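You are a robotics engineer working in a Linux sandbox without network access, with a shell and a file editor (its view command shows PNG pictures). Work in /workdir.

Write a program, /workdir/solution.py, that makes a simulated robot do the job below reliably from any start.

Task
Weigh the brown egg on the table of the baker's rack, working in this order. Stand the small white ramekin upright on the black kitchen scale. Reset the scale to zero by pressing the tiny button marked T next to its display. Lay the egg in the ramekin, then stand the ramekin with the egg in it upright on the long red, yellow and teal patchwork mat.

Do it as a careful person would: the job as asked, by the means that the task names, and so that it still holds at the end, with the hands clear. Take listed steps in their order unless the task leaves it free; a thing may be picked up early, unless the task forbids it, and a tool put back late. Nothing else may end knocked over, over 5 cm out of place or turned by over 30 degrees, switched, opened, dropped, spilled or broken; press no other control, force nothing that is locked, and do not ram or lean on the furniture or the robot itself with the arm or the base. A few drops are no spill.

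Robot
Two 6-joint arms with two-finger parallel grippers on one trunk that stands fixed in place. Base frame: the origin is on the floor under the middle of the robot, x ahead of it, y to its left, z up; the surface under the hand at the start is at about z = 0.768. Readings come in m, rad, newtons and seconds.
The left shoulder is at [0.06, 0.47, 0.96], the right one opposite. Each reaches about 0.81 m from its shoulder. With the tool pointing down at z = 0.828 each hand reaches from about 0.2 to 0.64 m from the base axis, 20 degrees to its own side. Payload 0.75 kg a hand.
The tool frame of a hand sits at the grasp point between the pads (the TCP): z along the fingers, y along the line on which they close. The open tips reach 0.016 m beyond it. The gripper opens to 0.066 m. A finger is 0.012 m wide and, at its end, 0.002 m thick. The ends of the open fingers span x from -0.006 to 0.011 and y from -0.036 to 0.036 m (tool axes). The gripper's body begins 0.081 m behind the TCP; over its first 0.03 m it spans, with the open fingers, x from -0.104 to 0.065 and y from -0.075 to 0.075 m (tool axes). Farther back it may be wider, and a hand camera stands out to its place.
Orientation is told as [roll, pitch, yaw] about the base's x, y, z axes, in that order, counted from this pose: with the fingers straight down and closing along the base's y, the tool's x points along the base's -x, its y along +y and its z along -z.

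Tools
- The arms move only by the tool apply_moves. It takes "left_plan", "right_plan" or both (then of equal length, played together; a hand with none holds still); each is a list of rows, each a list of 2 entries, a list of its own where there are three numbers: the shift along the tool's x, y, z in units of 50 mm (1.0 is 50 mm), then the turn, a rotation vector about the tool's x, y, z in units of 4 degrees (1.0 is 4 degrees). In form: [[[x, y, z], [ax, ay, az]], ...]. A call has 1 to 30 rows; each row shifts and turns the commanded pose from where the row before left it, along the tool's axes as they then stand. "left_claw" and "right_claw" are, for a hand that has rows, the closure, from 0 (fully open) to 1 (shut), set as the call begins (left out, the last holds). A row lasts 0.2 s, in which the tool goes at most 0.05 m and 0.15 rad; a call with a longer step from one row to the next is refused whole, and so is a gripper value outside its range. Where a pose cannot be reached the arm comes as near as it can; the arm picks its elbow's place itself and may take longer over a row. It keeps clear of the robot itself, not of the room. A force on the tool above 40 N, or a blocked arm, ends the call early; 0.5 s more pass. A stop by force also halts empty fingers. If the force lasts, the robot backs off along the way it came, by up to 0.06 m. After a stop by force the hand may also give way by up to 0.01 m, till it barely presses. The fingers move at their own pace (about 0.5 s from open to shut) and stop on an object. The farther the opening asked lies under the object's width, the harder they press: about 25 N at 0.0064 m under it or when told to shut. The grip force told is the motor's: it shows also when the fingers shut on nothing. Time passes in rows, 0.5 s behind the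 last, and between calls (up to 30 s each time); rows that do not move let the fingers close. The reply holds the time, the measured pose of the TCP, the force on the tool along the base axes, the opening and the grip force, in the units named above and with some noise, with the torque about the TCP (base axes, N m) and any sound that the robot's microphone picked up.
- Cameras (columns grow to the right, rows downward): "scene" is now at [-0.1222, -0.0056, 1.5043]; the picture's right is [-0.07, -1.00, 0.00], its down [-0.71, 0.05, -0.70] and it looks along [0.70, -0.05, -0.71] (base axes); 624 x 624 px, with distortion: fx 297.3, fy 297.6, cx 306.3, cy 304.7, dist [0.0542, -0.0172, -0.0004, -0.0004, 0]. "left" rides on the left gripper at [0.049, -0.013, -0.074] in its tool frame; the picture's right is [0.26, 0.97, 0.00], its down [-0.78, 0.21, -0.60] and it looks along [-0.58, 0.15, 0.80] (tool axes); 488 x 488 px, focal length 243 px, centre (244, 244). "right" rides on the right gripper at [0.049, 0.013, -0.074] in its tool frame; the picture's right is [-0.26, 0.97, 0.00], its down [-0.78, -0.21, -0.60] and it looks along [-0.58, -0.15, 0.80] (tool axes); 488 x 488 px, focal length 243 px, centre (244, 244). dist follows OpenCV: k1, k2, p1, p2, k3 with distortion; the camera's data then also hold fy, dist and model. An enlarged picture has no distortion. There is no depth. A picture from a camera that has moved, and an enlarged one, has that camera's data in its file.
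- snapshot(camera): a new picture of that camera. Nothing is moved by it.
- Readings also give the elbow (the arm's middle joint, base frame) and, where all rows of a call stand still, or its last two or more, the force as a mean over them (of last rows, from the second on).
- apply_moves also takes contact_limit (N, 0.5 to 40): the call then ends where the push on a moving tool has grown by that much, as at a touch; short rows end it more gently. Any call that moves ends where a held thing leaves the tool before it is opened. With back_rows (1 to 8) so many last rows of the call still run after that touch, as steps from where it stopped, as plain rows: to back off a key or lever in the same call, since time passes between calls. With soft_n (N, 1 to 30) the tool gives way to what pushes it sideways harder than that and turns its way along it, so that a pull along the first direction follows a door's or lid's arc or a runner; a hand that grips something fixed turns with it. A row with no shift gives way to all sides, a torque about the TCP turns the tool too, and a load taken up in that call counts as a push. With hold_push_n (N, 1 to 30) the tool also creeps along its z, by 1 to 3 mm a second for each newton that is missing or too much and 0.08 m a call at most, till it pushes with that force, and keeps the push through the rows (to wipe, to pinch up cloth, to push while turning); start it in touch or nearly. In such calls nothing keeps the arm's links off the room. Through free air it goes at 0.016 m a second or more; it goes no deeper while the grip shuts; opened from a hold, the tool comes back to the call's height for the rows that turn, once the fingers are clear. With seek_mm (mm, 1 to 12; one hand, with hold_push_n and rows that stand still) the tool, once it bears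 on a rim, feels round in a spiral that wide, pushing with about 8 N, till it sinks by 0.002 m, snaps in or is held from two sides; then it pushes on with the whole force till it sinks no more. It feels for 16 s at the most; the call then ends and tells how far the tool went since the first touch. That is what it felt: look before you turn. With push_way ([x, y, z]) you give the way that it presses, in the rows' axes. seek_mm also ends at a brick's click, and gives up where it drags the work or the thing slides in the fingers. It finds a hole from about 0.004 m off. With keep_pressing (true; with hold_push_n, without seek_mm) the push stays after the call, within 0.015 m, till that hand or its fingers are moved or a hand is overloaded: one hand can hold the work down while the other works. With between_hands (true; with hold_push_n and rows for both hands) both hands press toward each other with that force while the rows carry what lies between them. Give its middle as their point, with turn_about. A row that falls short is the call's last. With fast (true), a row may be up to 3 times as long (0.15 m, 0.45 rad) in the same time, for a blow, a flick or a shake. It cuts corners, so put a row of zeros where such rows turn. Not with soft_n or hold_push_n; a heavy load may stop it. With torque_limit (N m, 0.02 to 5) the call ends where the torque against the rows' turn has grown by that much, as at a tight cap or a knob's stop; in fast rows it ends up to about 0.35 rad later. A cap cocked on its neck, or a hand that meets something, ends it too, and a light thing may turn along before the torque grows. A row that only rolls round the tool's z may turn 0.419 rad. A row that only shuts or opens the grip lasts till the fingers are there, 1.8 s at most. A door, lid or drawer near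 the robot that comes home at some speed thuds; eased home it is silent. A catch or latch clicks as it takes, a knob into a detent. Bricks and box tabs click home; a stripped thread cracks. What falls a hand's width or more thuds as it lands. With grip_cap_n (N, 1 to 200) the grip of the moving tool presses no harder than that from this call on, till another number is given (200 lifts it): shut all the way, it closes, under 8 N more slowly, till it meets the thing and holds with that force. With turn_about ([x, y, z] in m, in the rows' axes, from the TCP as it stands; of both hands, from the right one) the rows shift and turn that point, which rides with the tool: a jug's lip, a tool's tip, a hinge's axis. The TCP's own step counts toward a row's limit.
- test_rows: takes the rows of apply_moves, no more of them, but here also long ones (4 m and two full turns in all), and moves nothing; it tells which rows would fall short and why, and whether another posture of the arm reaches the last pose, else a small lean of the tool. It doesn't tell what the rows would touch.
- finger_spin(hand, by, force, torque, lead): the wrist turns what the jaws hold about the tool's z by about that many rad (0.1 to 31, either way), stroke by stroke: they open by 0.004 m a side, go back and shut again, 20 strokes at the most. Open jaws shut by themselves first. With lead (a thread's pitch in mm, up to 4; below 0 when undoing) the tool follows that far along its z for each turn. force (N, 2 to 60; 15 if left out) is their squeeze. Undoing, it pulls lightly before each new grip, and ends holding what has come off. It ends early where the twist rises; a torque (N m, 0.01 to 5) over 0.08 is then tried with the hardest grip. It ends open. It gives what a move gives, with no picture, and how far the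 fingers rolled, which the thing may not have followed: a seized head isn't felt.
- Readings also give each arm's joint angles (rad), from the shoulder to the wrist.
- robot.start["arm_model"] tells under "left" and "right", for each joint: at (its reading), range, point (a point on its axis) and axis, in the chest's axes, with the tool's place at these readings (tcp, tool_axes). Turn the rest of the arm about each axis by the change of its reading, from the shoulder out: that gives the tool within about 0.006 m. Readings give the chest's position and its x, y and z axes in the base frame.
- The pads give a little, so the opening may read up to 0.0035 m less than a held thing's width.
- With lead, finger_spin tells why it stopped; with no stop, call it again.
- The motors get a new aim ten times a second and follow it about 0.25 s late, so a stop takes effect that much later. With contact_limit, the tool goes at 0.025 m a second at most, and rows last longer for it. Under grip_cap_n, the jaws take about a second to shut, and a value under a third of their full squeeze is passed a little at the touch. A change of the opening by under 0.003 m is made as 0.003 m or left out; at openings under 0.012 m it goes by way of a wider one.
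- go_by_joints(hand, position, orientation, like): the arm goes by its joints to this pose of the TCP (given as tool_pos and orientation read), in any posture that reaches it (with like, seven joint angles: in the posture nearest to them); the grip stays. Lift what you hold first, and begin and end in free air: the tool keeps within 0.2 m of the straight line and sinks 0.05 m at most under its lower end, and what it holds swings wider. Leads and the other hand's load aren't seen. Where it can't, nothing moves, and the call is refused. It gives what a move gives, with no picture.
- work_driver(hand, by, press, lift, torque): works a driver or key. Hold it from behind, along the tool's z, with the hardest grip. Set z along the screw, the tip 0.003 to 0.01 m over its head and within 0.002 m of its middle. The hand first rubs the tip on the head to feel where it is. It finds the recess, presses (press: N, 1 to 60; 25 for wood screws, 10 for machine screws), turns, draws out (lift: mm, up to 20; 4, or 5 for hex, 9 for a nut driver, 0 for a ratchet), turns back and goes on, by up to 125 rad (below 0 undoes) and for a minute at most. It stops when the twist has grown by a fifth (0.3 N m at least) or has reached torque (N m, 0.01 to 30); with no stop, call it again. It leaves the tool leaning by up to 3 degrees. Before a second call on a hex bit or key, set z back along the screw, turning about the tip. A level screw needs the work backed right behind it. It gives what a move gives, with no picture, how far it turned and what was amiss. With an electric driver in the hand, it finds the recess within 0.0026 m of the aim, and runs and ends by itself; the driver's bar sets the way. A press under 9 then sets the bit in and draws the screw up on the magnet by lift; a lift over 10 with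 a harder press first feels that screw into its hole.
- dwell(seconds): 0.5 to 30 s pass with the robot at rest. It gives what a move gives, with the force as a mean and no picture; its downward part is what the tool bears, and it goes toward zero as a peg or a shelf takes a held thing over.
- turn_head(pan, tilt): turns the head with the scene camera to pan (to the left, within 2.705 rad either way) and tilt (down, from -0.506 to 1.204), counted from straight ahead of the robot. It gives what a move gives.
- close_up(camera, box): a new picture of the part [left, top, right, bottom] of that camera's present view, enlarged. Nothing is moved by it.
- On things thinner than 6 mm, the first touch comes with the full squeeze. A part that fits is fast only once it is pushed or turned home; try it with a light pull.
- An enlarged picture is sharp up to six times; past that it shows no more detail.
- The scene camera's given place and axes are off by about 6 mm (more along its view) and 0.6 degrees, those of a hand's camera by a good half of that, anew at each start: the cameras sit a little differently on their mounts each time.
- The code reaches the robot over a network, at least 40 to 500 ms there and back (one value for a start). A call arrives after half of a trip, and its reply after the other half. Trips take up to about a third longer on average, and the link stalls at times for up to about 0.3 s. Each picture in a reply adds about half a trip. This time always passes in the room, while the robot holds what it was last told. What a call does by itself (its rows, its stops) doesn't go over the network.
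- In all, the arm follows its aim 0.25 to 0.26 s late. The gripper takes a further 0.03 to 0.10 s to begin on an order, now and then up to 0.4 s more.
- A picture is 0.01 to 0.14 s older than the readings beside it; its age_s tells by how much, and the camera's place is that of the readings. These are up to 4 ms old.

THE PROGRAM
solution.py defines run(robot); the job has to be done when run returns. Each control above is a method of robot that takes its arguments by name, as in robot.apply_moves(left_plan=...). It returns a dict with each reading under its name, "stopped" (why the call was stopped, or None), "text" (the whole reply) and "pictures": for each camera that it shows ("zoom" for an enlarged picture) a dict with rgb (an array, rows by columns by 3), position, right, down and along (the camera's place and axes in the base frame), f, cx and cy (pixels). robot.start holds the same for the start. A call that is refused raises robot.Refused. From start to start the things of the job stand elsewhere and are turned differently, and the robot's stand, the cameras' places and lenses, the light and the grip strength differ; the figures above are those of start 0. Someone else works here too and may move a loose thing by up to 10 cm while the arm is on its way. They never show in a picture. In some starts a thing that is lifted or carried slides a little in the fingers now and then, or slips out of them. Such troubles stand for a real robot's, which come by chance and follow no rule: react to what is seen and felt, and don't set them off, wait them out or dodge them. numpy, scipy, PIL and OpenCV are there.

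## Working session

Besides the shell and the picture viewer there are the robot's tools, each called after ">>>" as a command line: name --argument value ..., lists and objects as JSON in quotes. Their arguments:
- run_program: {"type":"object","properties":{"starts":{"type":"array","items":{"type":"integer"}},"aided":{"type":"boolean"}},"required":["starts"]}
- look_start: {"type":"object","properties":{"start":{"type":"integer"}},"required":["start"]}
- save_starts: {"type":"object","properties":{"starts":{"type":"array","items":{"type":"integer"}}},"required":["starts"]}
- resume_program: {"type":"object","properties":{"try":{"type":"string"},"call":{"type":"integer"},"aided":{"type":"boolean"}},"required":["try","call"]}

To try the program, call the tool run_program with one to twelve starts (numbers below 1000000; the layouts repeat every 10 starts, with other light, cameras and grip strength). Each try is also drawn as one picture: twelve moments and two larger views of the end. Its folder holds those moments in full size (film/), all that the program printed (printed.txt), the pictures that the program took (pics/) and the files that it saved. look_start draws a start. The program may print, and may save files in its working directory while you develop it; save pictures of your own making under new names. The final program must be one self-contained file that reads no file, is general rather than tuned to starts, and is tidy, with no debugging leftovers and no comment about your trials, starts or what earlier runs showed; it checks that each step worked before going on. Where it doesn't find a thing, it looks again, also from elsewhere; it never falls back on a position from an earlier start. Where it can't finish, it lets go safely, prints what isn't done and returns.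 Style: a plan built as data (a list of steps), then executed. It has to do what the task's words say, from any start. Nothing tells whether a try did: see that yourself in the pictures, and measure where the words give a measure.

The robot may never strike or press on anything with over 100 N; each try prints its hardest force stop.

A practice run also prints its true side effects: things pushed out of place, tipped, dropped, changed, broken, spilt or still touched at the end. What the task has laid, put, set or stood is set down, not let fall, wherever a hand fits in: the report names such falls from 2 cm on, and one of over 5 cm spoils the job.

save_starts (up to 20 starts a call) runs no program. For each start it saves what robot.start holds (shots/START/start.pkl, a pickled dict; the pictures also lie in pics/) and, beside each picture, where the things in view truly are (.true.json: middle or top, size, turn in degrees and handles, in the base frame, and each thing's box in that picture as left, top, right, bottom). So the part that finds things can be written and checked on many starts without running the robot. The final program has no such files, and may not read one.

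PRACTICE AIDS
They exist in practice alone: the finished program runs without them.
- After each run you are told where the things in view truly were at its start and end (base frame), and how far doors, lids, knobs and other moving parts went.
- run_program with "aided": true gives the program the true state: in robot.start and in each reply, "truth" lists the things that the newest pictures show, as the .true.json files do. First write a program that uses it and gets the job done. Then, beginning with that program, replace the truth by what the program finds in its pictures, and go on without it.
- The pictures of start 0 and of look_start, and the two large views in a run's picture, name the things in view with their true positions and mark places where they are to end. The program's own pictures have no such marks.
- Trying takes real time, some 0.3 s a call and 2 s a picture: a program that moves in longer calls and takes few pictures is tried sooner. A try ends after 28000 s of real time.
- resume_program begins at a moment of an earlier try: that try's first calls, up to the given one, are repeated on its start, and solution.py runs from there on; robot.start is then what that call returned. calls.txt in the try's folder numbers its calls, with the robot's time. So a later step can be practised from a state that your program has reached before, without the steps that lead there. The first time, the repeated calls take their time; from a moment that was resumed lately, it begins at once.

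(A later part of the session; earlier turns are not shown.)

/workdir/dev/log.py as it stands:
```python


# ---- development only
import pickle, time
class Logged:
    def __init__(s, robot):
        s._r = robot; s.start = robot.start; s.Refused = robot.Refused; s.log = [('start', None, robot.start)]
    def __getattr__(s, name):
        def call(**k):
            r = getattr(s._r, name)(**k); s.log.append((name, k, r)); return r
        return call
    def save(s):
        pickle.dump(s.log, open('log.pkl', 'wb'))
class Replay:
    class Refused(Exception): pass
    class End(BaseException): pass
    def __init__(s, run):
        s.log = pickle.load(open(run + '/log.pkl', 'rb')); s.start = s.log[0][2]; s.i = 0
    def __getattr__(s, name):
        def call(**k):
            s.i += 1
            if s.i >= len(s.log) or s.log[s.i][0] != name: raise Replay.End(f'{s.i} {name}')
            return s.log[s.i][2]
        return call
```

```bash
cd /workdir && ls && cat build.sh && cat src/1_head.py && cat src/3_arm.py
```

```text
__pycache__
allobs.pkl
build.sh
dev
m0.png
m1.png
pics
runs
shots
solution.py
src
start0
t.py
tab.py
#!/bin/sh
# usage: build.sh [dev run file]
cd /workdir
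if [ -n "$1" ]; then cat src/*.py dev/log.py "$1" > solution.py; else cat src/*.py > solution.py; fi
python3 -m py_compile solution.py
"""Weigh an egg: ramekin on the scale, tare, egg in the ramekin, ramekin on the mat.

The head camera surveys the table and checks each step. The left hand does the work and
steers by its own camera. Lengths are in metres and angles in radians, in the base frame.
"""
from itertools import product
from typing import Callable, NamedTuple

import cv2
import numpy as np
from scipy.ndimage import map_coordinates
from scipy.spatial.transform import Rotation

X, Y, Z = np.eye(3)
DEG = np.pi / 180

# The table, and the sizes of the things on it.
TABLE_Z = 0.77
RAMEKIN_R, RAMEKIN_INNER_R, RAMEKIN_H, RAMEKIN_FLOOR = 0.036, 0.028, 0.035, 0.008
EGG_A, EGG_B, EGG_TAPER = 0.028, 0.0212, 0.10
MAT_HALF, MAT_H = np.array([0.238, 0.069]), 0.005
BREAD_BOX_SIZE = np.array([0.31, 0.43, 0.23])
SHELF_Z = 1.10

# The scale, counted from the middle of its display, with x toward the pan.
SCALE_H, SCALE_HALF, SCALE_MIDDLE = 0.018, np.array([0.11, 0.085]), 0.0865 * X
DISPLAY_HALF = np.array([0.0122, 0.030])
PAN, PAN_HALF = 0.1045 * X, 0.07
BUTTON = np.array([0.0, -0.055, 0.003])

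# The gripper, in the tool's axes.
OPEN = 0.066
TIP = np.array([0.002, 0.0, 0.016])


class Trouble(Exception):
    """An attempt went wrong; the step may be tried again after a new look."""


# ---------------------------------------------------------------------------- geometry

def turn(vector):
    return cv2.Rodrigues(np.asarray(vector, float))[0]


def turn_vector(matrix):
    return Rotation.from_matrix(matrix).as_rotvec()


def length(vector):
    return np.linalg.norm(vector, axis=-1)


def unit(vector):
    return vector / np.maximum(length(vector), 1e-9)[..., None]


def flat(vector):
    return vector * [1, 1, 0]


def heading(vector):
    return np.arctan2(vector[1], vector[0])


def wrap(angle, period=2 * np.pi):
    return (angle + period / 2) % period - period / 2


def grid(*axes):
    return np.stack(np.meshgrid(*axes, indexing="ij"), -1).reshape(-1, len(axes))


def circle(radius, z=0.0, count=72):
    angles = np.linspace(0, 2 * np.pi, count, endpoint=False)
    return np.c_[radius * np.cos(angles), radius * np.sin(angles), np.full(count, z)]


def rectangle(half):
    return np.array([[1, 1, 0], [-1, 1, 0], [-1, -1, 0], [1, -1, 0]]) * np.r_[half, 0]


def box_distance(points, low, high):
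    """Signed distance of points from a box whose sides follow the axes."""
    excess = np.maximum(low - points, points - high)
    return length(np.maximum(excess, 0)) + np.minimum(excess.max(-1), 0)


def pointing(azimuth, tilt):
    """Tool axes for fingers that lean from straight down toward an azimuth."""
    return turn(azimuth * Z) @ turn(-tilt * Y) @ np.diag([-1.0, 1.0, -1.0])


class Pose(NamedTuple):
    p: np.ndarray
    R: np.ndarray = np.eye(3)

    def __call__(self, points):
        return points @ self.R.T + self.p

    def __matmul__(self, other):
        return Pose(self(other.p), self.R @ other.R)

    def local(self, points):
        return (points - self.p) @ self.R

    def inverse(self):
        return Pose(-self.p @ self.R, self.R.T)

    def shifted(self, shift):
        return Pose(self.p + shift, self.R)

    def nudged(self, change):
        return Pose(self.p + change[:3], turn(change[3:]) @ self.R)

    def toward(self, other, share):
        return self.nudged(share * np.r_[other.p - self.p, turn_vector(other.R @ self.R.T)])

    @property
    def yaw(self):
        return heading(self.R[:, 0])


def between(start, goal, shift, angle):
    """Evenly spaced poses after start, up to and with goal."""
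    turned = length(turn_vector(start.R.T @ goal.R))
    count = int(np.ceil(max(length(goal.p - start.p) / shift, turned / angle, 1)))
    return [start.toward(goal, (i + 1) / count) for i in range(count)]


def robust_fit(misses, start, information, outlier):
    """Gauss-Newton fit that discounts misses beyond outlier and leans toward zero.

    Returns the values and their information matrix.
    """
    values = np.array(start, float)
    for _ in range(3):
        miss = misses(values)
        slopes = np.stack([(misses(values + 1e-5 * step) - miss) / 1e-5
                           for step in np.eye(len(values))], 1)
        weighted = slopes.T / (1 + (miss / outlier) ** 2)
        known = weighted @ slopes + information
        values -= np.linalg.solve(known, weighted @ miss + information @ values)
    return values, known




# ---------------------------------------------------------------------------- moving

def finger(opening, side):
    """Points on the outside of one finger, in the tool's axes."""
    return np.array([[x, side * (opening / 2 + y), TIP[2] - back]
                     for back in (0, 0.004, 0.008, 0.012, 0.016, 0.022, 0.035, 0.05)
                     for x in (-0.003 - 0.336 * back, TIP[0], 0.007 + 0.206 * back)
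                     for y in (0.05 * back, 0.0014 + 0.43 * back)])


def knuckle(opening, side):
    profile = [(-0.02, -0.035), (0.024, -0.037), (0.031, -0.045), (0.031, -0.06), (0.02, -0.081), (-0.03, -0.081)]
    return np.array([[x, side * (opening / 2 + y), z] for x, z in profile for y in (0.004, 0.027)])


GRIPPER_BODY = np.vstack([grid([-0.03, 0.03], np.linspace(-0.075, 0.075, 5), [-0.081, -0.11]),
                          grid([0.065], [-0.028, 0.002], [-0.074, -0.095]),
                          grid([-0.104, -0.06], [-0.022, 0.022], [-0.09, -0.14]),
                          grid([-0.04, 0.04], [-0.04, 0.04], [-0.16, -0.24])])


def gripper(opening):
    parts = [part(opening, side) for part in (finger, knuckle) for side in (-1, 1)]
    return np.vstack(parts + [GRIPPER_BODY])


class Arm:
    """An arm whose soft joints trail their command and read a little wrong.

    A joint sticks until its command is ahead by some play, so the commands lead the path.
    error holds the offsets of the six joints and a shift, from the read pose to the true one.
    """
    play = np.array([2.7, 22, 6.5, 2.5, 3.7, 3.5]) / 1000

    def __init__(self, robot, side):
        self.robot, self.side, self.reply = robot, side, robot.start
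        model = robot.start["arm_model"][side]
        points = np.array(model["point"] + [model["tcp"]]) + robot.start["chest position"]
        self.shoulder = points[1]
        self.upper, self.fore, self.hand = length(points[[3, 5, 7]] - points[[1, 3, 5]])
        self.error = np.zeros(9)
        self.bias = np.zeros(6)
        self.command = self.reading = self.read(robot.start)
        self.shoulder_end = self.joints(self.reading)[1] + model["range"][1][1] - model["at"][1]

    def read(self, reply):
        angles = Rotation.from_euler("xyz", reply[self.side + "_orientation"])
        return Pose(np.array(reply[self.side + "_tool_pos"]), angles.as_matrix() @ pointing(0, 0))

    def place(self, joints):
        waist, shoulder, elbow = joints[:3]
        upper = turn(waist * Z) @ turn(shoulder * Y)
        fore = upper @ turn(elbow * Y)
        hand = fore @ turn(joints[3] * Z) @ turn(joints[4] * Y) @ turn(joints[5] * Z)
        links = self.upper * upper + self.fore * fore + self.hand * hand
        return Pose(self.shoulder + links[:, 2], hand)

    def joints(self, pose):
        wrist = pose.p - self.hand * pose.R[:, 2] - self.shoulder
        cosine = (wrist @ wrist - self.upper ** 2 - self.fore ** 2) / (2 * self.upper * self.fore)
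        elbow = np.arccos(np.clip(cosine, -1, 1))
        shoulder = (np.arctan2(length(wrist[:2]), wrist[2])
                    - np.arctan2(self.fore * np.sin(elbow), self.upper + self.fore * np.cos(elbow)))
        hand = (turn(heading(wrist) * Z) @ turn((shoulder + elbow) * Y)).T @ pose.R
        return np.array([heading(wrist), shoulder, elbow, heading(hand[:, 2]),
                         np.arccos(np.clip(hand[2, 2], -1, 1)), np.arctan2(hand[2, 1], -hand[2, 0])])

    def true_pose(self, error):
        return self.place(self.joints(self.reading) + error[:6]).shifted(error[6:])

    def joints_for(self, pose):
        """What the joints will read when the tool truly stands at the pose."""
        return self.joints(pose.shifted(-self.error[6:])) - self.error[:6]

    @property
    def pose(self):
        return self.true_pose(self.error)

    @property
    def opening(self):
        return self.reply[self.side + "_gripper_width"]

    def strain(self, pose):
        """A cost that soars as the elbow or the wrist straightens or a joint nears its end."""
        _, shoulder, elbow, roll, pitch, spin = self.joints_for(pose)
        room = np.maximum([self.shoulder_end - shoulder, elbow, pitch], 0.005)
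        return (np.sum((np.array([0.04, 0.75, 0.4]) / room) ** [2, 4, 4])
                + (pitch / 1.9) ** 8 + (roll / 1.9) ** 8 + (spin / 2.3) ** 8)

    def sag(self, joints):
        """How far the joints rest from their command when friction holds nothing."""
        _, shoulder, elbow, _, pitch, _ = joints
        return self.bias + [0, 0.028 * (shoulder - 0.35), 0.008 * (elbow - 1.45), 0,
                            0.011 * np.sin(shoulder + elbow + pitch), 0]

    def send(self, commands, opening=None, **options):
        """Run the commanded poses as rows. A call that ends early raises Trouble."""
        rows = []
        for command in commands:
            for pose in between(self.command, command, 0.048, 0.145):
                step = self.command.inverse() @ pose
                rows.append([(step.p / 0.05).tolist(), (turn_vector(step.R) / (4 * DEG)).tolist()])
                self.command = pose
        if opening is not None:
            options[self.side + "_claw"] = float(np.clip(1 - opening / OPEN, 0, 1))
        for first in range(0, len(rows), 30):
            self.reply = self.robot.apply_moves(**{self.side + "_plan": rows[first:first + 30]}, **options)
            self.reading = self.read(self.reply)
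            reason = self.reply["stopped"] or next((key for key in self.reply if "out of reach" in key), None)
            if reason:
                joints = self.joints(self.reading)
                self.command = self.place(joints - self.sag(joints))
                raise Trouble(f"the {self.side} arm stopped: {reason}")

    def follow(self, path, opening=None, learn=True):
        """Go along a path of true poses, and come to rest with the joints amid their play."""
        joints = self.joints(self.reading)
        lead = self.joints(self.command) - joints + self.sag(joints)
        commands = []
        for pose in path:
            step = self.joints_for(pose) - joints
            joints = joints + step
            lead = np.clip(lead + step * self.play / 0.0012, -self.play, self.play)
            commands.append(self.place(joints - self.sag(joints) + lead))
        self.send(commands + commands[-1:] * 3 + [self.place(joints - self.sag(joints))], opening)
        if learn:
            miss = np.clip(self.joints(self.reading) - joints, -0.006, 0.006)
            self.bias += 0.35 * miss * (abs(lead) == self.play)

    def go(self, goal, step=0.02, opening=None, learn=True):
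        self.follow(between(self.pose, goal, step, 5 * step), opening, learn)

    def settle(self, goal, tolerance, step=0.02, opening=None):
        """Go to the goal, and mend what is left over."""
        self.go(goal, step, opening)
        for _ in range(4):
            if length(self.pose.p - goal.p) < tolerance:
                return
            self.go(Pose(goal.p, self.pose.R), 0.004)
        if length(self.pose.p - goal.p) > tolerance + 0.004:
            raise Trouble("the hand doesn't get to its place")

    def grip(self, opening, force=200):
        """Move the fingers alone, and return the opening that they come to."""
        self.send([self.command], opening, grip_cap_n=force)
        return self.opening
```

```bash
cd /workdir && cat src/2_vision.py
```

```text
# ---------------------------------------------------------------------------- seeing

class View:
    """A picture, the pose of its camera, and the part of it that the fingers leave free."""

    def __init__(self, picture, camera=None):
        self.camera = camera or self.told_pose(picture)
        self.f, self.centre = picture["f"], np.array([picture["cx"], picture["cy"]])
        self.rgb = cv2.GaussianBlur(np.asarray(picture["rgb"], np.float32), (0, 0), 0.8)
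        self.free = np.zeros(self.rgb.shape[:2], np.uint8)
        self.free[3:-3, 3:-3] = 1

    @staticmethod
    def told_pose(picture):
        axes = np.array([picture["right"], picture["down"], picture["along"]], float).T
        return Pose(np.array(picture["position"], float), Rotation.from_matrix(axes).as_matrix())

    def pixels(self, points, camera=None):
        local = (camera or self.camera).local(points)
        return self.centre + self.f * local[..., :2] / np.maximum(local[..., 2:], 0.005)

    def depth(self, points):
        return self.camera.local(points)[..., 2]

    def hits(self, pixels, origin, normal):
        """Where the rays through the pixels meet a plane."""
        rays = np.c_[(pixels - self.centre) / self.f, np.ones(len(pixels))] @ self.camera.R.T
        return self.camera.p + rays * ((origin - self.camera.p) @ normal / (rays @ normal))[:, None]

    def colours(self, pixels):
        where = [pixels[..., 1] - 0.5, pixels[..., 0] - 0.5]
        return np.stack([map_coordinates(self.rgb[..., c], where, order=1, mode="nearest")
                         for c in range(3)], -1)

    def shows(self, pixels):
        return map_coordinates(self.free, [pixels[..., 1] - 0.5, pixels[..., 0] - 0.5], order=0) > 0

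    def cover(self, points):
        hull = cv2.convexHull(self.pixels(points).astype(np.int32))
        cv2.fillConvexPoly(self.free, hull, 0)
        cv2.polylines(self.free, [hull], True, 0, 9)


def tones(rgb):
    """Brightness, and redness and blueness as logarithms of their ratio to green."""
    red, green, blue = np.moveaxis(np.log(rgb + 4), -1, 0)
    return rgb.mean(-1), red - green, blue - green


def tinted(darkest, redness, blueness):
    """A test for the colours within these bounds."""
    def test(rgb):
        bright, red, blue = tones(rgb)
        return ((bright > darkest) & (red > redness[0]) & (red < redness[1])
                & (blue > blueness[0]) & (blue < blueness[1]))
    return test


EGG_BROWN = tinted(40, (0.08, 0.50), (-0.45, -0.05))
CHINA_WHITE = tinted(55, (-0.04, 0.16), (-0.22, 0.06))
DISPLAY_GREEN = tinted(70, (-0.13, 0.05), (-0.16, 0.05))
ANY_LIGHT = tinted(70, (-2, 2), (-2, 2))
MAT_YELLOW = tinted(90, (0.0, 0.24), (-1.5, -0.36))
MAT_RED = tinted(70, (0.42, 2.0), (-0.35, 0.1))
PINE = tinted(35, (0.26, 0.60), (-1.2, -0.45))


def contrast(inner, outer):
    """How clearly a colour stands out from a darker or differently tinted one, from 0 to 1."""
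    (bright, red, blue), (bright_out, red_out, blue_out) = tones(inner), tones(outer)
    lighter = np.maximum(np.log((bright + 4) / (bright_out + 4)), 0)
    return np.minimum(length(np.stack([lighter / 0.5, (red - red_out) / 0.14,
                                       (blue - blue_out) / 0.14], -1)), 1)


def find_edges(view, pixels, normals, reach, accepts):
    """Look along each normal for the strongest step from a light, accepted colour to another.

    Returns the places, and for each whether there is such a step.
    """
    offsets = np.arange(-reach - 2.5, reach + 2.6, 0.5)
    line = pixels[:, None] + normals[:, None] * offsets[:, None]
    rgb = view.colours(line)
    step = rgb[:, 3:-7] - rgb[:, 7:-3]
    strength = length(np.stack([np.maximum(step.mean(-1), 0), 1.5 * (step[..., 0] - step[..., 1]),
                                1.5 * (step[..., 2] - step[..., 1])], -1))
    peaks = np.zeros(strength.shape, bool)
    peaks[:, 1:-1] = (strength[:, 1:-1] >= strength[:, :-2]) & (strength[:, 1:-1] > strength[:, 2:])
    usable = peaks & accepts(rgb[:, :-10]) & view.shows(line[:, 5:-5])
    usable &= strength > 4 + 0.03 * rgb[:, :-10].mean(-1)
    nearness = 1 - 0.5 * (offsets[5:-5] / reach) ** 2
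    best = np.clip((usable * np.sqrt(strength) * nearness).argmax(1), 1, strength.shape[1] - 2)
    rows = np.arange(len(pixels))
    before, peak, after = (strength[rows, best + i] for i in (-1, 0, 1))
    fine = np.clip(0.25 * (before - after) / np.minimum(before - 2 * peak + after, -1e-6), -0.25, 0.25)
    return pixels + normals * (offsets[best + 5] + fine)[:, None], usable[rows, best]


class Edges(NamedTuple):
    """Points of a model's outline, and the edges of a picture that were matched to them."""
    points: np.ndarray
    pixels: np.ndarray
    normals: np.ndarray

    def misses(self, view, pose, camera=None):
        return np.sum((view.pixels(pose(self.points), camera) - self.pixels) * self.normals, 1)


class Sighting(NamedTuple):
    pose: Pose
    visible: float
    support: float


class Thing:
    """A thing with a convex outline and a colour; pose is None until it has been seen."""
    name = ""
    hull = holes = colour = middle = None
    rests_at = TABLE_Z
    yaws = (0.0,)
    band = 0.004
    blur = 1.2

    def __init__(self):
        self.pose = None

    def outline(self, view, pose):
        """Points along the outline in the thing's own axes, and their normals in the picture."""
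        points, normals = [], []
        for cloud, sign, count in [(self.hull, 1, 64)] + [(hole, -1, 32) for hole in self.holes or ()]:
            pixels = view.pixels(pose(cloud))
            order = cv2.convexHull(pixels.astype(np.float32), returnPoints=False)[:, 0]
            sides = pixels[np.roll(order, -1)] - pixels[order]
            run = np.r_[0, np.cumsum(length(sides))]
            at = (np.arange(count) + 0.5) / count * run[-1]
            i = np.clip(np.searchsorted(run, at) - 1, 0, len(order) - 1)
            share = ((at - run[i]) / np.maximum(length(sides[i]), 1e-9))[:, None]
            points.append(cloud[order[i]] * (1 - share) + cloud[np.roll(order, -1)[i]] * share)
            normals.append(sign * unit(sides[i][:, ::-1] * [1, -1]))
        return np.vstack(points), np.vstack(normals)

    @staticmethod
    def unhidden(view, points, others):
        sight = points[:, None] + unit(view.camera.p - points)[:, None] * np.arange(0.002, 0.09, 0.003)[:, None]
        clear = view.shows(view.pixels(points)) & (view.depth(points) > 0.02)
        for other in others:
            clear &= other.distance(sight).min(1) > 0.0005
        return clear

    def edges(self, view, pose, reach, others=()):
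        """The matched edges, the share of the outline that is in view, and how many points that is."""
        points, normals = self.outline(view, pose)
        clear = self.unhidden(view, pose(points), others)
        pixels, found = find_edges(view, view.pixels(pose(points)), normals, reach, type(self).colour)
        keep = clear & found
        return Edges(points[keep], pixels[keep], normals[keep]), clear.mean(), clear.sum()

    def refine(self, view, pose, spread, others=()):
        """Fit the outline to the picture, within about spread (three shifts, three turns)."""
        first = max(1.5 * self.band * view.f / view.depth(pose.p), 4)
        change = np.zeros(6)
        for reach in np.geomspace(first, 2.5, 5):
            edges, _, _ = self.edges(view, pose.nudged(change), reach, others)
            if len(edges.points) < 10:
                return Sighting(pose, 0, 0)
            change, _ = robust_fit(lambda values: edges.misses(view, pose.nudged(values)), change,
                                   np.diag(1 / np.square(spread)), max(reach / 3, self.blur))
        return self.judge(view, pose.nudged(change), others)

    def judge(self, view, pose, others=()):
        edges, visible, count = self.edges(view, pose, 2 * self.blur + 1, others)
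        agreement = np.exp(-0.5 * (edges.misses(view, pose) / self.blur) ** 2).sum()
        return Sighting(pose, visible, agreement / max(count, 1))

    def likeness(self, view, model, places):
        """For each place, how well the picture there matches the outline that the model pose has."""
        points, normals = self.outline(view, model)
        anchor = model(self.middle)
        shape = (view.pixels(model(points)) - view.pixels(anchor))[:64:2] * view.depth(anchor)
        across = normals[:64:2] * self.band * view.f
        anchors = places + (anchor - model.p)
        centres, depths = view.pixels(anchors)[:, None], view.depth(anchors)[:, None, None]
        inner, outer = centres + (shape - across) / depths, centres + (shape + across) / depths
        shown = view.shows(inner) & view.shows(outer)
        inside = view.colours(inner)
        fits = shown * type(self).colour(inside) * contrast(inside, view.colours(outer))
        return fits.sum(1) / np.maximum(shown.sum(1) + 3, 16)

    def spot(self, view, models, places, spread, others=()):
        """The best sighting of the thing at any of the places, turned like one of the models."""
        places = places[view.depth(places) > 0.04]
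        if not len(places) or view.depth(models[0].p) < 0.04:
            return None
        scores = np.array([self.likeness(view, model, places) for model in models])
        sightings = []
        while len(sightings) < 4 and scores.max() > 0.4:
            m, i = np.unravel_index(scores.argmax(), scores.shape)
            scores[:, length(places - places[i]) < 0.02] = 0
            sighting = self.best_turn(view, Pose(places[i], models[m].R), spread, others)
            sightings.append(sighting)
            if self.credible(view, sighting, others) and sighting.support > 0.75:
                break
        return self.surest([s for s in sightings if self.credible(view, s, others)])

    @staticmethod
    def surest(sightings):
        return max(sightings, key=lambda s: s.support * min(s.visible, 0.8), default=None)

    def best_turn(self, view, pose, spread, others):
        return self.refine(view, pose, spread, others)

    def credible(self, view, sighting, others):
        return sighting.visible > 0.3 and sighting.support > 0.55

    def search(self, view, area, others=()):
        """Look for the thing anywhere in an area (a grid of x and y), resting at its height."""
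        places = np.c_[area, np.full(len(area), self.rests_at)]
        near = view.pixels(places + self.middle)
        colour = cv2.dilate(type(self).colour(view.rgb).astype(np.uint8), np.ones((15, 15)))
        places = places[map_coordinates(colour * view.free, near[:, ::-1].T, order=0) > 0]
        middle = np.r_[area.mean(0), self.rests_at]
        return self.spot(view, [Pose(middle, turn(yaw * Z)) for yaw in self.yaws], places,
                         [0.02, 0.02, 0.015, 0.001, 0.001, 1.0], others)

    def track(self, view, reach, spread, others=()):
        """Look for the thing within reach of where it is thought to be."""
        if view.depth(self.pose.p) < 0.04:
            return None
        sighting = self.best_turn(view, self.pose, spread, others)
        if self.credible(view, sighting, others) and sighting.support > 0.8:
            return sighting
        across = np.arange(-reach, reach + 1e-6, 0.003)
        along = unit(self.pose.p - view.camera.p)
        side = unit(np.cross(along, view.camera.R[:, 1]))
        steps = grid(across, across, [-reach / 2, 0, reach / 2])
        places = self.pose.p + steps @ [side, np.cross(along, side), along]
        sightings = [sighting, self.spot(view, [self.pose], places, spread, others)]
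        return self.surest([s for s in sightings if s and self.credible(view, s, others)])

    def coloured_share(self, view, pose, points, others):
        points = pose(points)
        clear = self.unhidden(view, points, others)
        return type(self).colour(view.colours(view.pixels(points)))[clear].sum() / max(clear.sum(), 1)


class Ramekin(Thing):
    """Its origin is the middle of its base."""
    name = "ramekin"
    hull = np.vstack([circle(RAMEKIN_R, 0.0), circle(RAMEKIN_R, RAMEKIN_H - 0.001)])
    holes = [circle(RAMEKIN_INNER_R, RAMEKIN_H)]
    colour = CHINA_WHITE
    middle = RAMEKIN_H / 2 * Z

    def distance(self, points):
        local = self.pose.local(points)
        section = np.stack([length(local[..., :2]), local[..., 2]], -1)
        return np.minimum(box_distance(section, [RAMEKIN_INNER_R, 0], [RAMEKIN_R, RAMEKIN_H]),
                          box_distance(section, [-1, 0], [RAMEKIN_R, RAMEKIN_FLOOR]))

    def credible(self, view, sighting, others):
        rim = circle((RAMEKIN_R + RAMEKIN_INNER_R) / 2, RAMEKIN_H)
        return (sighting.visible > 0.25 and sighting.support > 0.45
                and self.coloured_share(view, sighting.pose, rim, others) > 0.6)


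class Egg(Thing):
    """Its origin is its middle, and its x points to the pointed end."""
    name = "egg"
    hull = np.vstack([circle(EGG_B * np.sqrt(1 - t * t) * (1 - EGG_TAPER * t), EGG_A * t, 32)[:, [2, 0, 1]]
                      for t in np.cos(np.linspace(0, np.pi, 29))])
    colour = EGG_BROWN
    middle = np.zeros(3)
    rests_at = TABLE_Z + EGG_B
    yaws = np.arange(0, 180, 45) * DEG

    def distance(self, points):
        local = self.pose.local(points)
        girth = EGG_B * (1 - EGG_TAPER * np.clip(local[..., :1] / EGG_A, -1, 1))
        radii = EGG_A * X + girth * (Y + Z)
        size = length(local / radii)
        return size * (size - 1) / np.maximum(length(local / radii ** 2), 1e-9)

    def best_turn(self, view, pose, spread, others):
        """Where the heading is open, try both ends and a crosswise lie."""
        yaws = (0, np.pi, np.pi / 2, -np.pi / 2) if spread[5] > 0.5 else (0,)
        tries = [self.refine(view, Pose(pose.p, turn(yaw * Z) @ pose.R), spread, others) for yaw in yaws]
        return max(tries, key=lambda sighting: sighting.support)

    def credible(self, view, sighting, others):
        crown = sighting.pose.local(sighting.pose.p + 0.6 * self.hull[::7] + 0.006 * Z)
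        return (super().credible(view, sighting, others)
                and self.coloured_share(view, sighting.pose, crown, others) > 0.8)


class Scale(Thing):
    """It is known by its display, whose middle is its origin."""
    name = "scale"
    hull = rectangle(DISPLAY_HALF)
    colour = DISPLAY_GREEN
    middle = np.zeros(3)
    rests_at = TABLE_Z + SCALE_H
    yaws = np.arange(-90, 90, 15) * DEG
    band = 0.003

    def distance(self, points):
        return box_distance(self.pose.local(points) - SCALE_MIDDLE,
                            np.r_[-SCALE_HALF, -SCALE_H], np.r_[SCALE_HALF, 0])

    def margin(self, points):
        """How far the points lie inside the scale's rim."""
        return -box_distance((self.pose.local(points) - SCALE_MIDDLE)[..., :2], -SCALE_HALF, SCALE_HALF)

    def button_mark(self, view, pose):
        """How much lighter the letter on the button is than the glass round it."""
        spot = np.c_[grid(*[np.linspace(-0.005, 0.005, 11)] * 2), np.zeros(121)]
        letter, glass = (view.colours(view.pixels(pose(BUTTON + points))).mean(-1)
                         for points in (spot, circle(0.014)))
        return np.percentile(letter, 92) / (np.percentile(glass, 80) + 4)

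    def best_turn(self, view, pose, spread, others):
        """Where the heading is open, the button tells which way round the scale stands."""
        sighting = self.refine(view, pose, spread, others)
        if spread[5] < 0.5:
            return sighting
        ways = [sighting.pose, sighting.pose.nudged(np.pi * np.r_[0, 0, 0, Z])]
        pose = max(ways, key=lambda way: self.button_mark(view, way))
        return Sighting(pose, sighting.visible, sighting.support * (self.button_mark(view, pose) > 1.4))

    @staticmethod
    def glyphs(view, pose):
        """The characters on the display from left to right, as masks; None if it is hidden."""
        rows, columns = np.arange(0.0105, -0.0105, -0.0003), np.arange(0.028, -0.028, -0.0003)
        pixels = view.pixels(pose(np.c_[grid(rows, columns), np.zeros(len(rows) * len(columns))]))
        face = view.colours(pixels).mean(-1).reshape(len(rows), -1)
        paper, ink = np.percentile(face, [70, 2])
        dark = face < (paper + ink) / 2
        if not view.shows(pixels).all() or ink > 0.7 * paper or dark.mean() > 0.4:
            return None
        count, labels, stats, _ = cv2.connectedComponentsWithStats(dark.astype(np.uint8))
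        marks = sorted((stats[i].tolist(), i) for i in range(1, count) if stats[i, cv2.CC_STAT_AREA] > 40)
        return [labels[top:top + height, left:left + width] == i for (left, top, width, height, _), i in marks]

    def reads_zero(self, view, pose):
        """Whether the display shows a lone 0 before the unit; None if it can't be read."""
        glyphs = self.glyphs(view, pose)
        if glyphs is None or len(glyphs) < 2:
            return None
        height, width = glyphs[0].shape
        if len(glyphs) > 2 or not 1.15 * width < height:
            return False
        waist = glyphs[0][height * 3 // 10:height * 7 // 10]
        return bool(not waist[:, width // 2].any() and waist[:, :width // 2].any(1).all()
                    and waist[:, width // 2:].any(1).all())


class Mat(Thing):
    """Its origin is the middle of its top, and its x points from the red patch to the yellow one."""
    name = "mat"
    hull = rectangle(MAT_HALF)
    colour = ANY_LIGHT
    rests_at = TABLE_Z + MAT_H
    band = 0.016
    blur = 2.5

    def find(self, view, others=()):
        patches = []
        for colour in (MAT_YELLOW, MAT_RED):
            share = cv2.blur(colour(view.rgb).astype(np.float32), (9, 9))
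            blobs = [view.hits(blob, self.rests_at * Z, Z) for blob in blobs_of(share > 0.5, 150)]
            patches.append([blob.mean(0) for blob in blobs if 0.02 < blob.std(0).max() < 0.05])
        sightings = []
        for yellow, red in product(*patches):
            if 0.08 < length(yellow - red) < 0.15:
                guess = Pose(0.78 * yellow + 0.22 * red, turn(heading(yellow - red) * Z))
                sightings.append(self.refine(view, guess, [0.03, 0.03, 1e-4, 1e-4, 1e-4, 0.2], others))
        return max((s for s in sightings if s.support > 0.45), key=lambda s: s.support, default=None)

    def margin(self, points):
        """How far a ramekin standing at the points is from overhanging the mat."""
        return -box_distance(self.pose.local(points)[..., :2], -MAT_HALF, MAT_HALF) - RAMEKIN_R


class Rack:
    """The bread box, the shelf above it and the posts, counted from the box's near left corner."""
    name = "bread box"
    parts = [([0, -BREAD_BOX_SIZE[1], 0], [BREAD_BOX_SIZE[0], 0, BREAD_BOX_SIZE[2]]),
             ([-0.015, -0.47, SHELF_Z - TABLE_Z], [0.40, 0.45, 1.0]),
             ([-0.03, 0.41, 0], [0.40, 0.45, 1.0]),
             ([0.33, -0.47, 0], [0.40, 0.45, 1.0])]
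    table = ([-0.22, -0.50], [0.33, 0.41])

    def __init__(self):
        self.pose = None

    def find(self, view):
        """The lower edge of the box's door gives its front, and the pine's left end its side."""
        pine = cv2.morphologyEx(PINE(view.rgb).astype(np.uint8), cv2.MORPH_OPEN, np.ones((3, 3)))
        blobs = blobs_of(cv2.morphologyEx(pine, cv2.MORPH_CLOSE, np.ones((7, 7))), 3000)
        if not blobs:
            return None
        blob = max(blobs, key=len)
        columns = np.unique(blob[:, 0])
        columns = columns[len(columns) // 8:len(columns) * 6 // 10]
        lowest = np.array([[u, blob[blob[:, 0] == u, 1].max()] for u in columns])
        sill = view.hits(lowest, (TABLE_Z + 0.015) * Z, Z)[:, :2].astype(np.float32)
        dx, dy, x, y = cv2.fitLine(sill, cv2.DIST_L1, 0, 1e-3, 1e-3)[:, 0]
        front = Pose(np.array([x, y, TABLE_Z]), turn(wrap(np.arctan2(dy, dx) + np.pi / 2, np.pi) * Z))
        face = front.local(view.hits(blob, front.p, front.R[:, 0]))
        left, right = np.percentile(face[face[:, 2] < BREAD_BOX_SIZE[2], 1], [99.7, 0.3])
        if not 0.25 < left - right < 0.55:
            return None
        return Sighting(Pose(front(np.array([-0.008, left + 0.004, 0])), front.R), 1, 1)

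    def distance(self, points):
        local = self.pose.local(points)
        return np.min([box_distance(local, np.array(low), np.array(high)) for low, high in self.parts], 0)

    def table_margin(self, points):
        return -box_distance(self.pose.local(points)[..., :2], *np.array(self.table))


def blobs_of(mask, least):
    """The pixels of each connected part of a mask that has at least so many."""
    count, labels, stats, _ = cv2.connectedComponentsWithStats(mask.astype(np.uint8))
    return [np.argwhere(labels == i)[:, ::-1] + 0.5 for i in range(1, count)
            if stats[i, cv2.CC_STAT_AREA] >= least]
```

```bash
cd /workdir && cat src/4_scene.py
```

```text
# ---------------------------------------------------------------------------- keeping track

def spread(shift, height, tilt, yaw):
    return np.array([shift, shift, height, tilt, tilt, yaw])


JOINT_SPREAD = np.array([0.5, 0.5, 0.5, 2.0, 2.0, 2.0]) * DEG
HAND_SPREAD = np.r_[JOINT_SPREAD, 0.015, 0.012, 0.004]
NEST = (RAMEKIN_FLOOR + 0.024) * Z
TABLE_AREA = grid(np.arange(0.2, 0.9, 0.004), np.arange(-0.55, 0.55, 0.004))


def finger_edges(opening):
    """Points along the edges of both fingertips, and the way that each edge runs."""
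    points, ways = [], []
    for side in (-1, 1):
        front, back = (np.array([x, side * opening / 2, TIP[2]]) for x in (0.007, -0.0029))
        for start, way in [(front, back - front), (back, 0.02 * np.array([-0.336, side * 0.087, -1])),
                           (front + side * 0.0014 * Y, 0.02 * np.array([0.206, side * 0.429, -1]))]:
            points += [start + share * way for share in np.linspace(0.15, 0.85, 12)]
            ways += [unit(way)] * 12
    return np.array(points), np.array(ways)


class Scene:
    """Where the things are. One Kalman filter joins their poses and the hand's error."""

    def __init__(self, robot, arm):
        self.robot, self.arm = robot, arm
        self.scale, self.ramekin, self.egg = self.things = [Scale(), Ramekin(), Egg()]
        self.mat, self.rack = Mat(), Rack()
        self.grips = {}
        self.head = None
        self.told_mount = self.mount = (arm.reading.inverse()
                                        @ View.told_pose(robot.start["pictures"][arm.side]))
        self.doubt = np.diag(np.r_[HAND_SPREAD, np.ones(18)] ** 2)
        self.looked_from = arm.joints(arm.reading)

    def slot(self, thing):
        first = 9 + 6 * self.things.index(thing)
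        return slice(first, first + 6)

    def others(self, thing):
        return [other for other in (self.ramekin, self.egg) if other is not thing and other.pose]

    def carry_along(self):
        for thing, grip in self.grips.items():
            thing.pose = self.arm.pose @ grip

    # What stands on what.

    def floors(self, thing):
        """The heights at which a thing may rest, highest first, each with a test of the place."""
        floors = [(TABLE_Z, lambda point: True)]
        if thing is not self.scale:
            if self.mat.pose:
                floors.append((self.mat.rests_at, lambda point: self.mat.margin(point) > -RAMEKIN_R))
            if self.scale.pose:
                floors.append((self.scale.rests_at, lambda point: self.scale.margin(point) > 0))
        if thing is self.egg and self.ramekin.pose:
            floors.append((self.ramekin.pose.p[2] + NEST[2] - EGG_B, self.inside_ramekin))
        return [(height + thing.rests_at - TABLE_Z, test) for height, test in floors[::-1]]

    def rested(self, thing, pose, eye):
        """The pose on the line of sight from the eye at which the thing rests on something."""
        for height, test in self.floors(thing):
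            point = eye + (pose.p - eye) * (height - eye[2]) / (pose.p[2] - eye[2])
            if test(point):
                return Pose(point, pose.R if test == self.inside_ramekin else turn(pose.yaw * Z))

    def inside_ramekin(self, point):
        return length(flat(point - self.ramekin.pose.p)) < 0.02

    @property
    def egg_in_ramekin(self):
        return bool(self.egg.pose and self.ramekin.pose and self.inside_ramekin(self.egg.pose.p))

    # The head camera.

    def aim_head(self, pan):
        self.robot.turn_head(pan=pan, tilt=0.85)
        self.head = View(self.robot.snapshot(camera="scene")["pictures"]["scene"])

    def head_view(self, point, zoom):
        size = np.array(self.head.free.shape[::-1])
        half = size.min() / zoom / 2
        centre = np.clip(self.head.pixels(point), half, size - half)
        box = np.r_[centre - half, centre + half].round().astype(int).tolist()
        return View(self.robot.close_up(camera="scene", box=box)["pictures"]["zoom"])

    def survey_furniture(self):
        view = self.head_view(np.array([0.52, 0, TABLE_Z]), 1.8)
        for thing in (self.mat, self.rack):
            sighting = thing.find(view)
            thing.pose = sighting.pose if sighting else thing.pose

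    def survey(self):
        """Find the scale, the ramekin and the egg anew. What isn't seen has no pose afterwards."""
        missing = list(self.things)
        for y in (0.12, -0.25, 0.4):
            view = self.head_view(np.array([0.5, y, TABLE_Z]), 3.1)
            missing = [thing for thing in missing if not (self.confirm(thing, view) or self.search(thing, view))]
            if not missing:
                break
        for thing in missing:
            thing.pose = None

    def resting_doubt(self, thing, shift):
        if thing is not self.egg:
            return spread(shift, 0.0005, 0.003, 0.05)
        return spread(shift, 0.003, 0.3, 0.4) if self.egg_in_ramekin else spread(shift, 0.0005, 0.02, 0.6)

    def confirm(self, thing, view):
        """Whether the thing is still about where it was thought to be."""
        if not thing.pose:
            return False
        sighting = thing.refine(view, thing.pose, spread(0.006, 0.006, 0.01, 0.1), self.others(thing))
        slot = self.slot(thing)
        self.doubt[slot, slot] += np.diag(self.resting_doubt(thing, 0.004) ** 2 / 4)
        return (thing.credible(view, sighting, self.others(thing)) and sighting.support > 0.65
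                and length(sighting.pose.p - thing.pose.p) < 0.012)

    def search(self, thing, view):
        """Look for the thing all over a picture, and for the egg first of all in the ramekin."""
        sighting = None
        others = [self.ramekin] if thing is self.egg and self.ramekin.pose else []
        if others:
            nests = [Pose(self.ramekin.pose.p + NEST, turn(lean * Y)) for lean in (-0.5, 0.5)]
            tries = [thing.best_turn(view, nest, spread(0.005, 0.003, 0.2, 0.8), others) for nest in nests]
            sighting = thing.surest([each for each in tries if thing.credible(view, each, others)])
        area = TABLE_AREA
        if self.rack.pose:
            area = area[self.rack.distance(np.c_[area, np.full(len(area), TABLE_Z + 0.02)]) > 0]
        sighting = sighting or thing.search(view, area, others)
        if sighting:
            self.relocate(thing, self.rested(thing, sighting.pose, view.camera.p), 0.005)
        return sighting

    def relocate(self, thing, pose, shift):
        """Take a new pose for a thing, and forget what was known of it. An egg goes with its ramekin."""
        rider = thing is self.ramekin and self.egg_in_ramekin and self.egg.pose.shifted(pose.p - thing.pose.p)
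        thing.pose, slot = pose, self.slot(thing)
        self.doubt[slot] = self.doubt[:, slot] = 0
        self.doubt[slot, slot] = np.diag(self.resting_doubt(thing, shift) ** 2)
        if rider:
            self.relocate(self.egg, rider, shift)

    def display_reads_zero(self):
        """True or False, or None if the display can't be read."""
        view = self.head_view(self.scale.pose.p, 6)
        sighting = self.scale.track(view, 0.02, spread(0.02, 0.001, 0.001, 0.1))
        return sighting and self.scale.reads_zero(view, sighting.pose)

    # The hand camera.

    def hand_picture(self, box=None):
        side = self.arm.side
        picture = (self.robot.close_up(camera=side, box=box)["pictures"]["zoom"] if box
                   else self.robot.snapshot(camera=side)["pictures"][side])
        self.arm.reading = View.told_pose(picture) @ self.told_mount.inverse()
        return picture

    def calibrate(self):
        """Fit the camera's place on the gripper to the open fingertips, dark against a light ground."""
        view = View(self.hand_picture([110, 70, 370, 330]), self.told_mount)
        points, ways = finger_edges(OPEN)
        middles = np.repeat([finger(OPEN, side).mean(0) for side in (-1, 1)], len(points) // 2, 0)
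        change = np.zeros(6)
        for reach in (36, 24, 14, 8, 4, 3):
            camera = self.told_mount.nudged(change)
            pixels = view.pixels(points, camera)
            normals = unit(view.pixels(points + 0.001 * ways, camera) - pixels)[:, ::-1] * [1, -1]
            normals *= np.sign(np.sum(normals * (view.pixels(middles, camera) - pixels), 1))[:, None]
            pixels, found = find_edges(view, pixels, normals, reach, ANY_LIGHT)
            edges = Edges(points[found], pixels[found], normals[found])

            def misses(values):
                return edges.misses(view, Pose(np.zeros(3)), self.told_mount.nudged(values))

            change, _ = robust_fit(misses, change, np.diag(9 / spread(0.004, 0.004, 0.007, 0.007) ** 2), reach / 3)
        if np.sum(abs(misses(change)) < 1.5) < 0.6 * len(points):
            return False
        self.mount = self.told_mount.nudged(change)
        return True

    def look(self, reach=0.035):
        """Take a picture with the hand camera, learn from it, and return the things that it shows."""
        picture = self.hand_picture()
        joints = self.arm.joints(self.arm.reading)
        drift = min(0.03 + 0.4 * length(joints - self.looked_from), 0.5) * np.r_[JOINT_SPREAD, [0.003] * 3]
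        self.doubt[:9, :9] += np.diag(drift ** 2)
        self.looked_from = joints
        view = View(picture)
        for side, part in product((-1, 1), (finger, knuckle)):
            view.camera = self.mount
            view.cover(part(self.arm.opening, side))
        seen = []
        for thing in sorted(self.things, key=lambda thing: thing not in self.grips):
            self.carry_along()
            view.camera = self.arm.pose @ self.mount
            if thing.pose and (self.check_grip if thing in self.grips else self.locate)(thing, view, reach):
                seen.append(thing)
        self.carry_along()
        return seen

    def check_grip(self, thing, view, reach):
        sighting = thing.track(view, 0.012, spread(0.006, 0.006, 0.15, 0.15), self.others(thing))
        if sighting:
            self.grips[thing] = self.arm.pose.inverse() @ sighting.pose
        return sighting

    def locate(self, thing, view, reach):
        slot = self.slot(thing)
        turns = np.sqrt(np.diag(self.doubt)[slot][3:] + 0.04 ** 2)
        sighting = thing.track(view, reach, np.r_[[0.02] * 3, turns], self.others(thing))
        if not sighting:
            return None
        points, normals = thing.outline(view, sighting.pose)
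        clear = thing.unhidden(view, sighting.pose(points), self.others(thing))
        edges = Edges(points[clear], view.pixels(sighting.pose(points[clear])), normals[clear])

        def misses(values):
            camera = self.arm.true_pose(self.arm.error + values[:9]) @ self.mount
            return edges.misses(view, thing.pose.nudged(values[slot]), camera) / 3

        if turns[2] > 0.5:
            thing.pose = Pose(thing.pose.p, sighting.pose.R)
        for _ in range(2):
            information = np.linalg.inv(self.doubt)
            change, known = robust_fit(misses, np.zeros(len(information)), information, 1000)
            if change @ information @ change < 25:
                self.doubt = np.linalg.inv(known)
                self.arm.error += change[:9]
                for each in self.things:
                    each.pose = each.pose and each.pose.nudged(change[self.slot(each)])
                return sighting
            self.relocate(thing, self.rested(thing, sighting.pose, view.camera.p), 0.03)
        return None

    # Room to move.

    def crowding(self, points, berth, spared=()):
        """A cost that soars as a cloud of points comes nearer than berth to anything."""
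        ground = TABLE_Z + MAT_H * (self.mat.margin(points) > -RAMEKIN_R if self.mat.pose else 0)
        gaps = [points[..., 2] - ground, self.rack.distance(points) - 0.006]
        gaps += [thing.distance(points) for thing in self.things
                 if thing.pose and thing not in spared and thing not in self.grips]
        return sum((berth / np.maximum(gap.min(-1), 0.001)) ** 3 for gap in gaps)

    def effort(self, pose, opening, spared=()):
        return self.arm.strain(pose) + self.crowding(pose(gripper(opening)), 0.009, spared)

    def route(self, goal, berth):
        """The easiest of some paths to the goal, each rising just enough to keep a berth."""
        start = self.arm.pose
        shape = np.vstack([gripper(self.arm.opening)]
                          + [grip(thing.hull[::5]) for thing, grip in self.grips.items()])
        middle, lifts = start.toward(goal, 0.5), np.arange(0, 0.1, 0.004)
        routes = []
        for detour in np.vstack([np.zeros(3), circle(0.06, count=6), circle(0.13, count=6)]):
            via = middle.shifted(detour)
            path = [start] + between(start, via, 0.018, 0.12) + between(via, goal, 0.018, 0.12)
            costs = np.array([self.crowding(pose(shape) + lifts[:, None, None] * Z, berth) for pose in path])
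            least = lifts[(costs + 2 * lifts / berth).argmin(1)]
            apart = abs(np.subtract.outer(*[np.arange(len(path))] * 2))
            rise = (least - 0.012 * apart).max(1)
            path = [pose.shifted(height * Z) for pose, height in zip(path, rise)]
            worst = max(self.arm.strain(pose) + self.crowding(pose(shape), berth / 2) for pose in path[1:])
            routes.append((worst + 100 * rise.max() + 15 * length(detour), path))
            if routes[0][0] < 1.5 + self.arm.strain(start) + self.arm.strain(goal):
                break
        cost, path = min(routes, key=lambda route: route[0])
        if cost > 200:
            raise Trouble("there is no free way")
        return between(start, path[0], 0.01, 0.1) + path[1:-1] + between(path[-1], goal, 0.01, 0.1)
```

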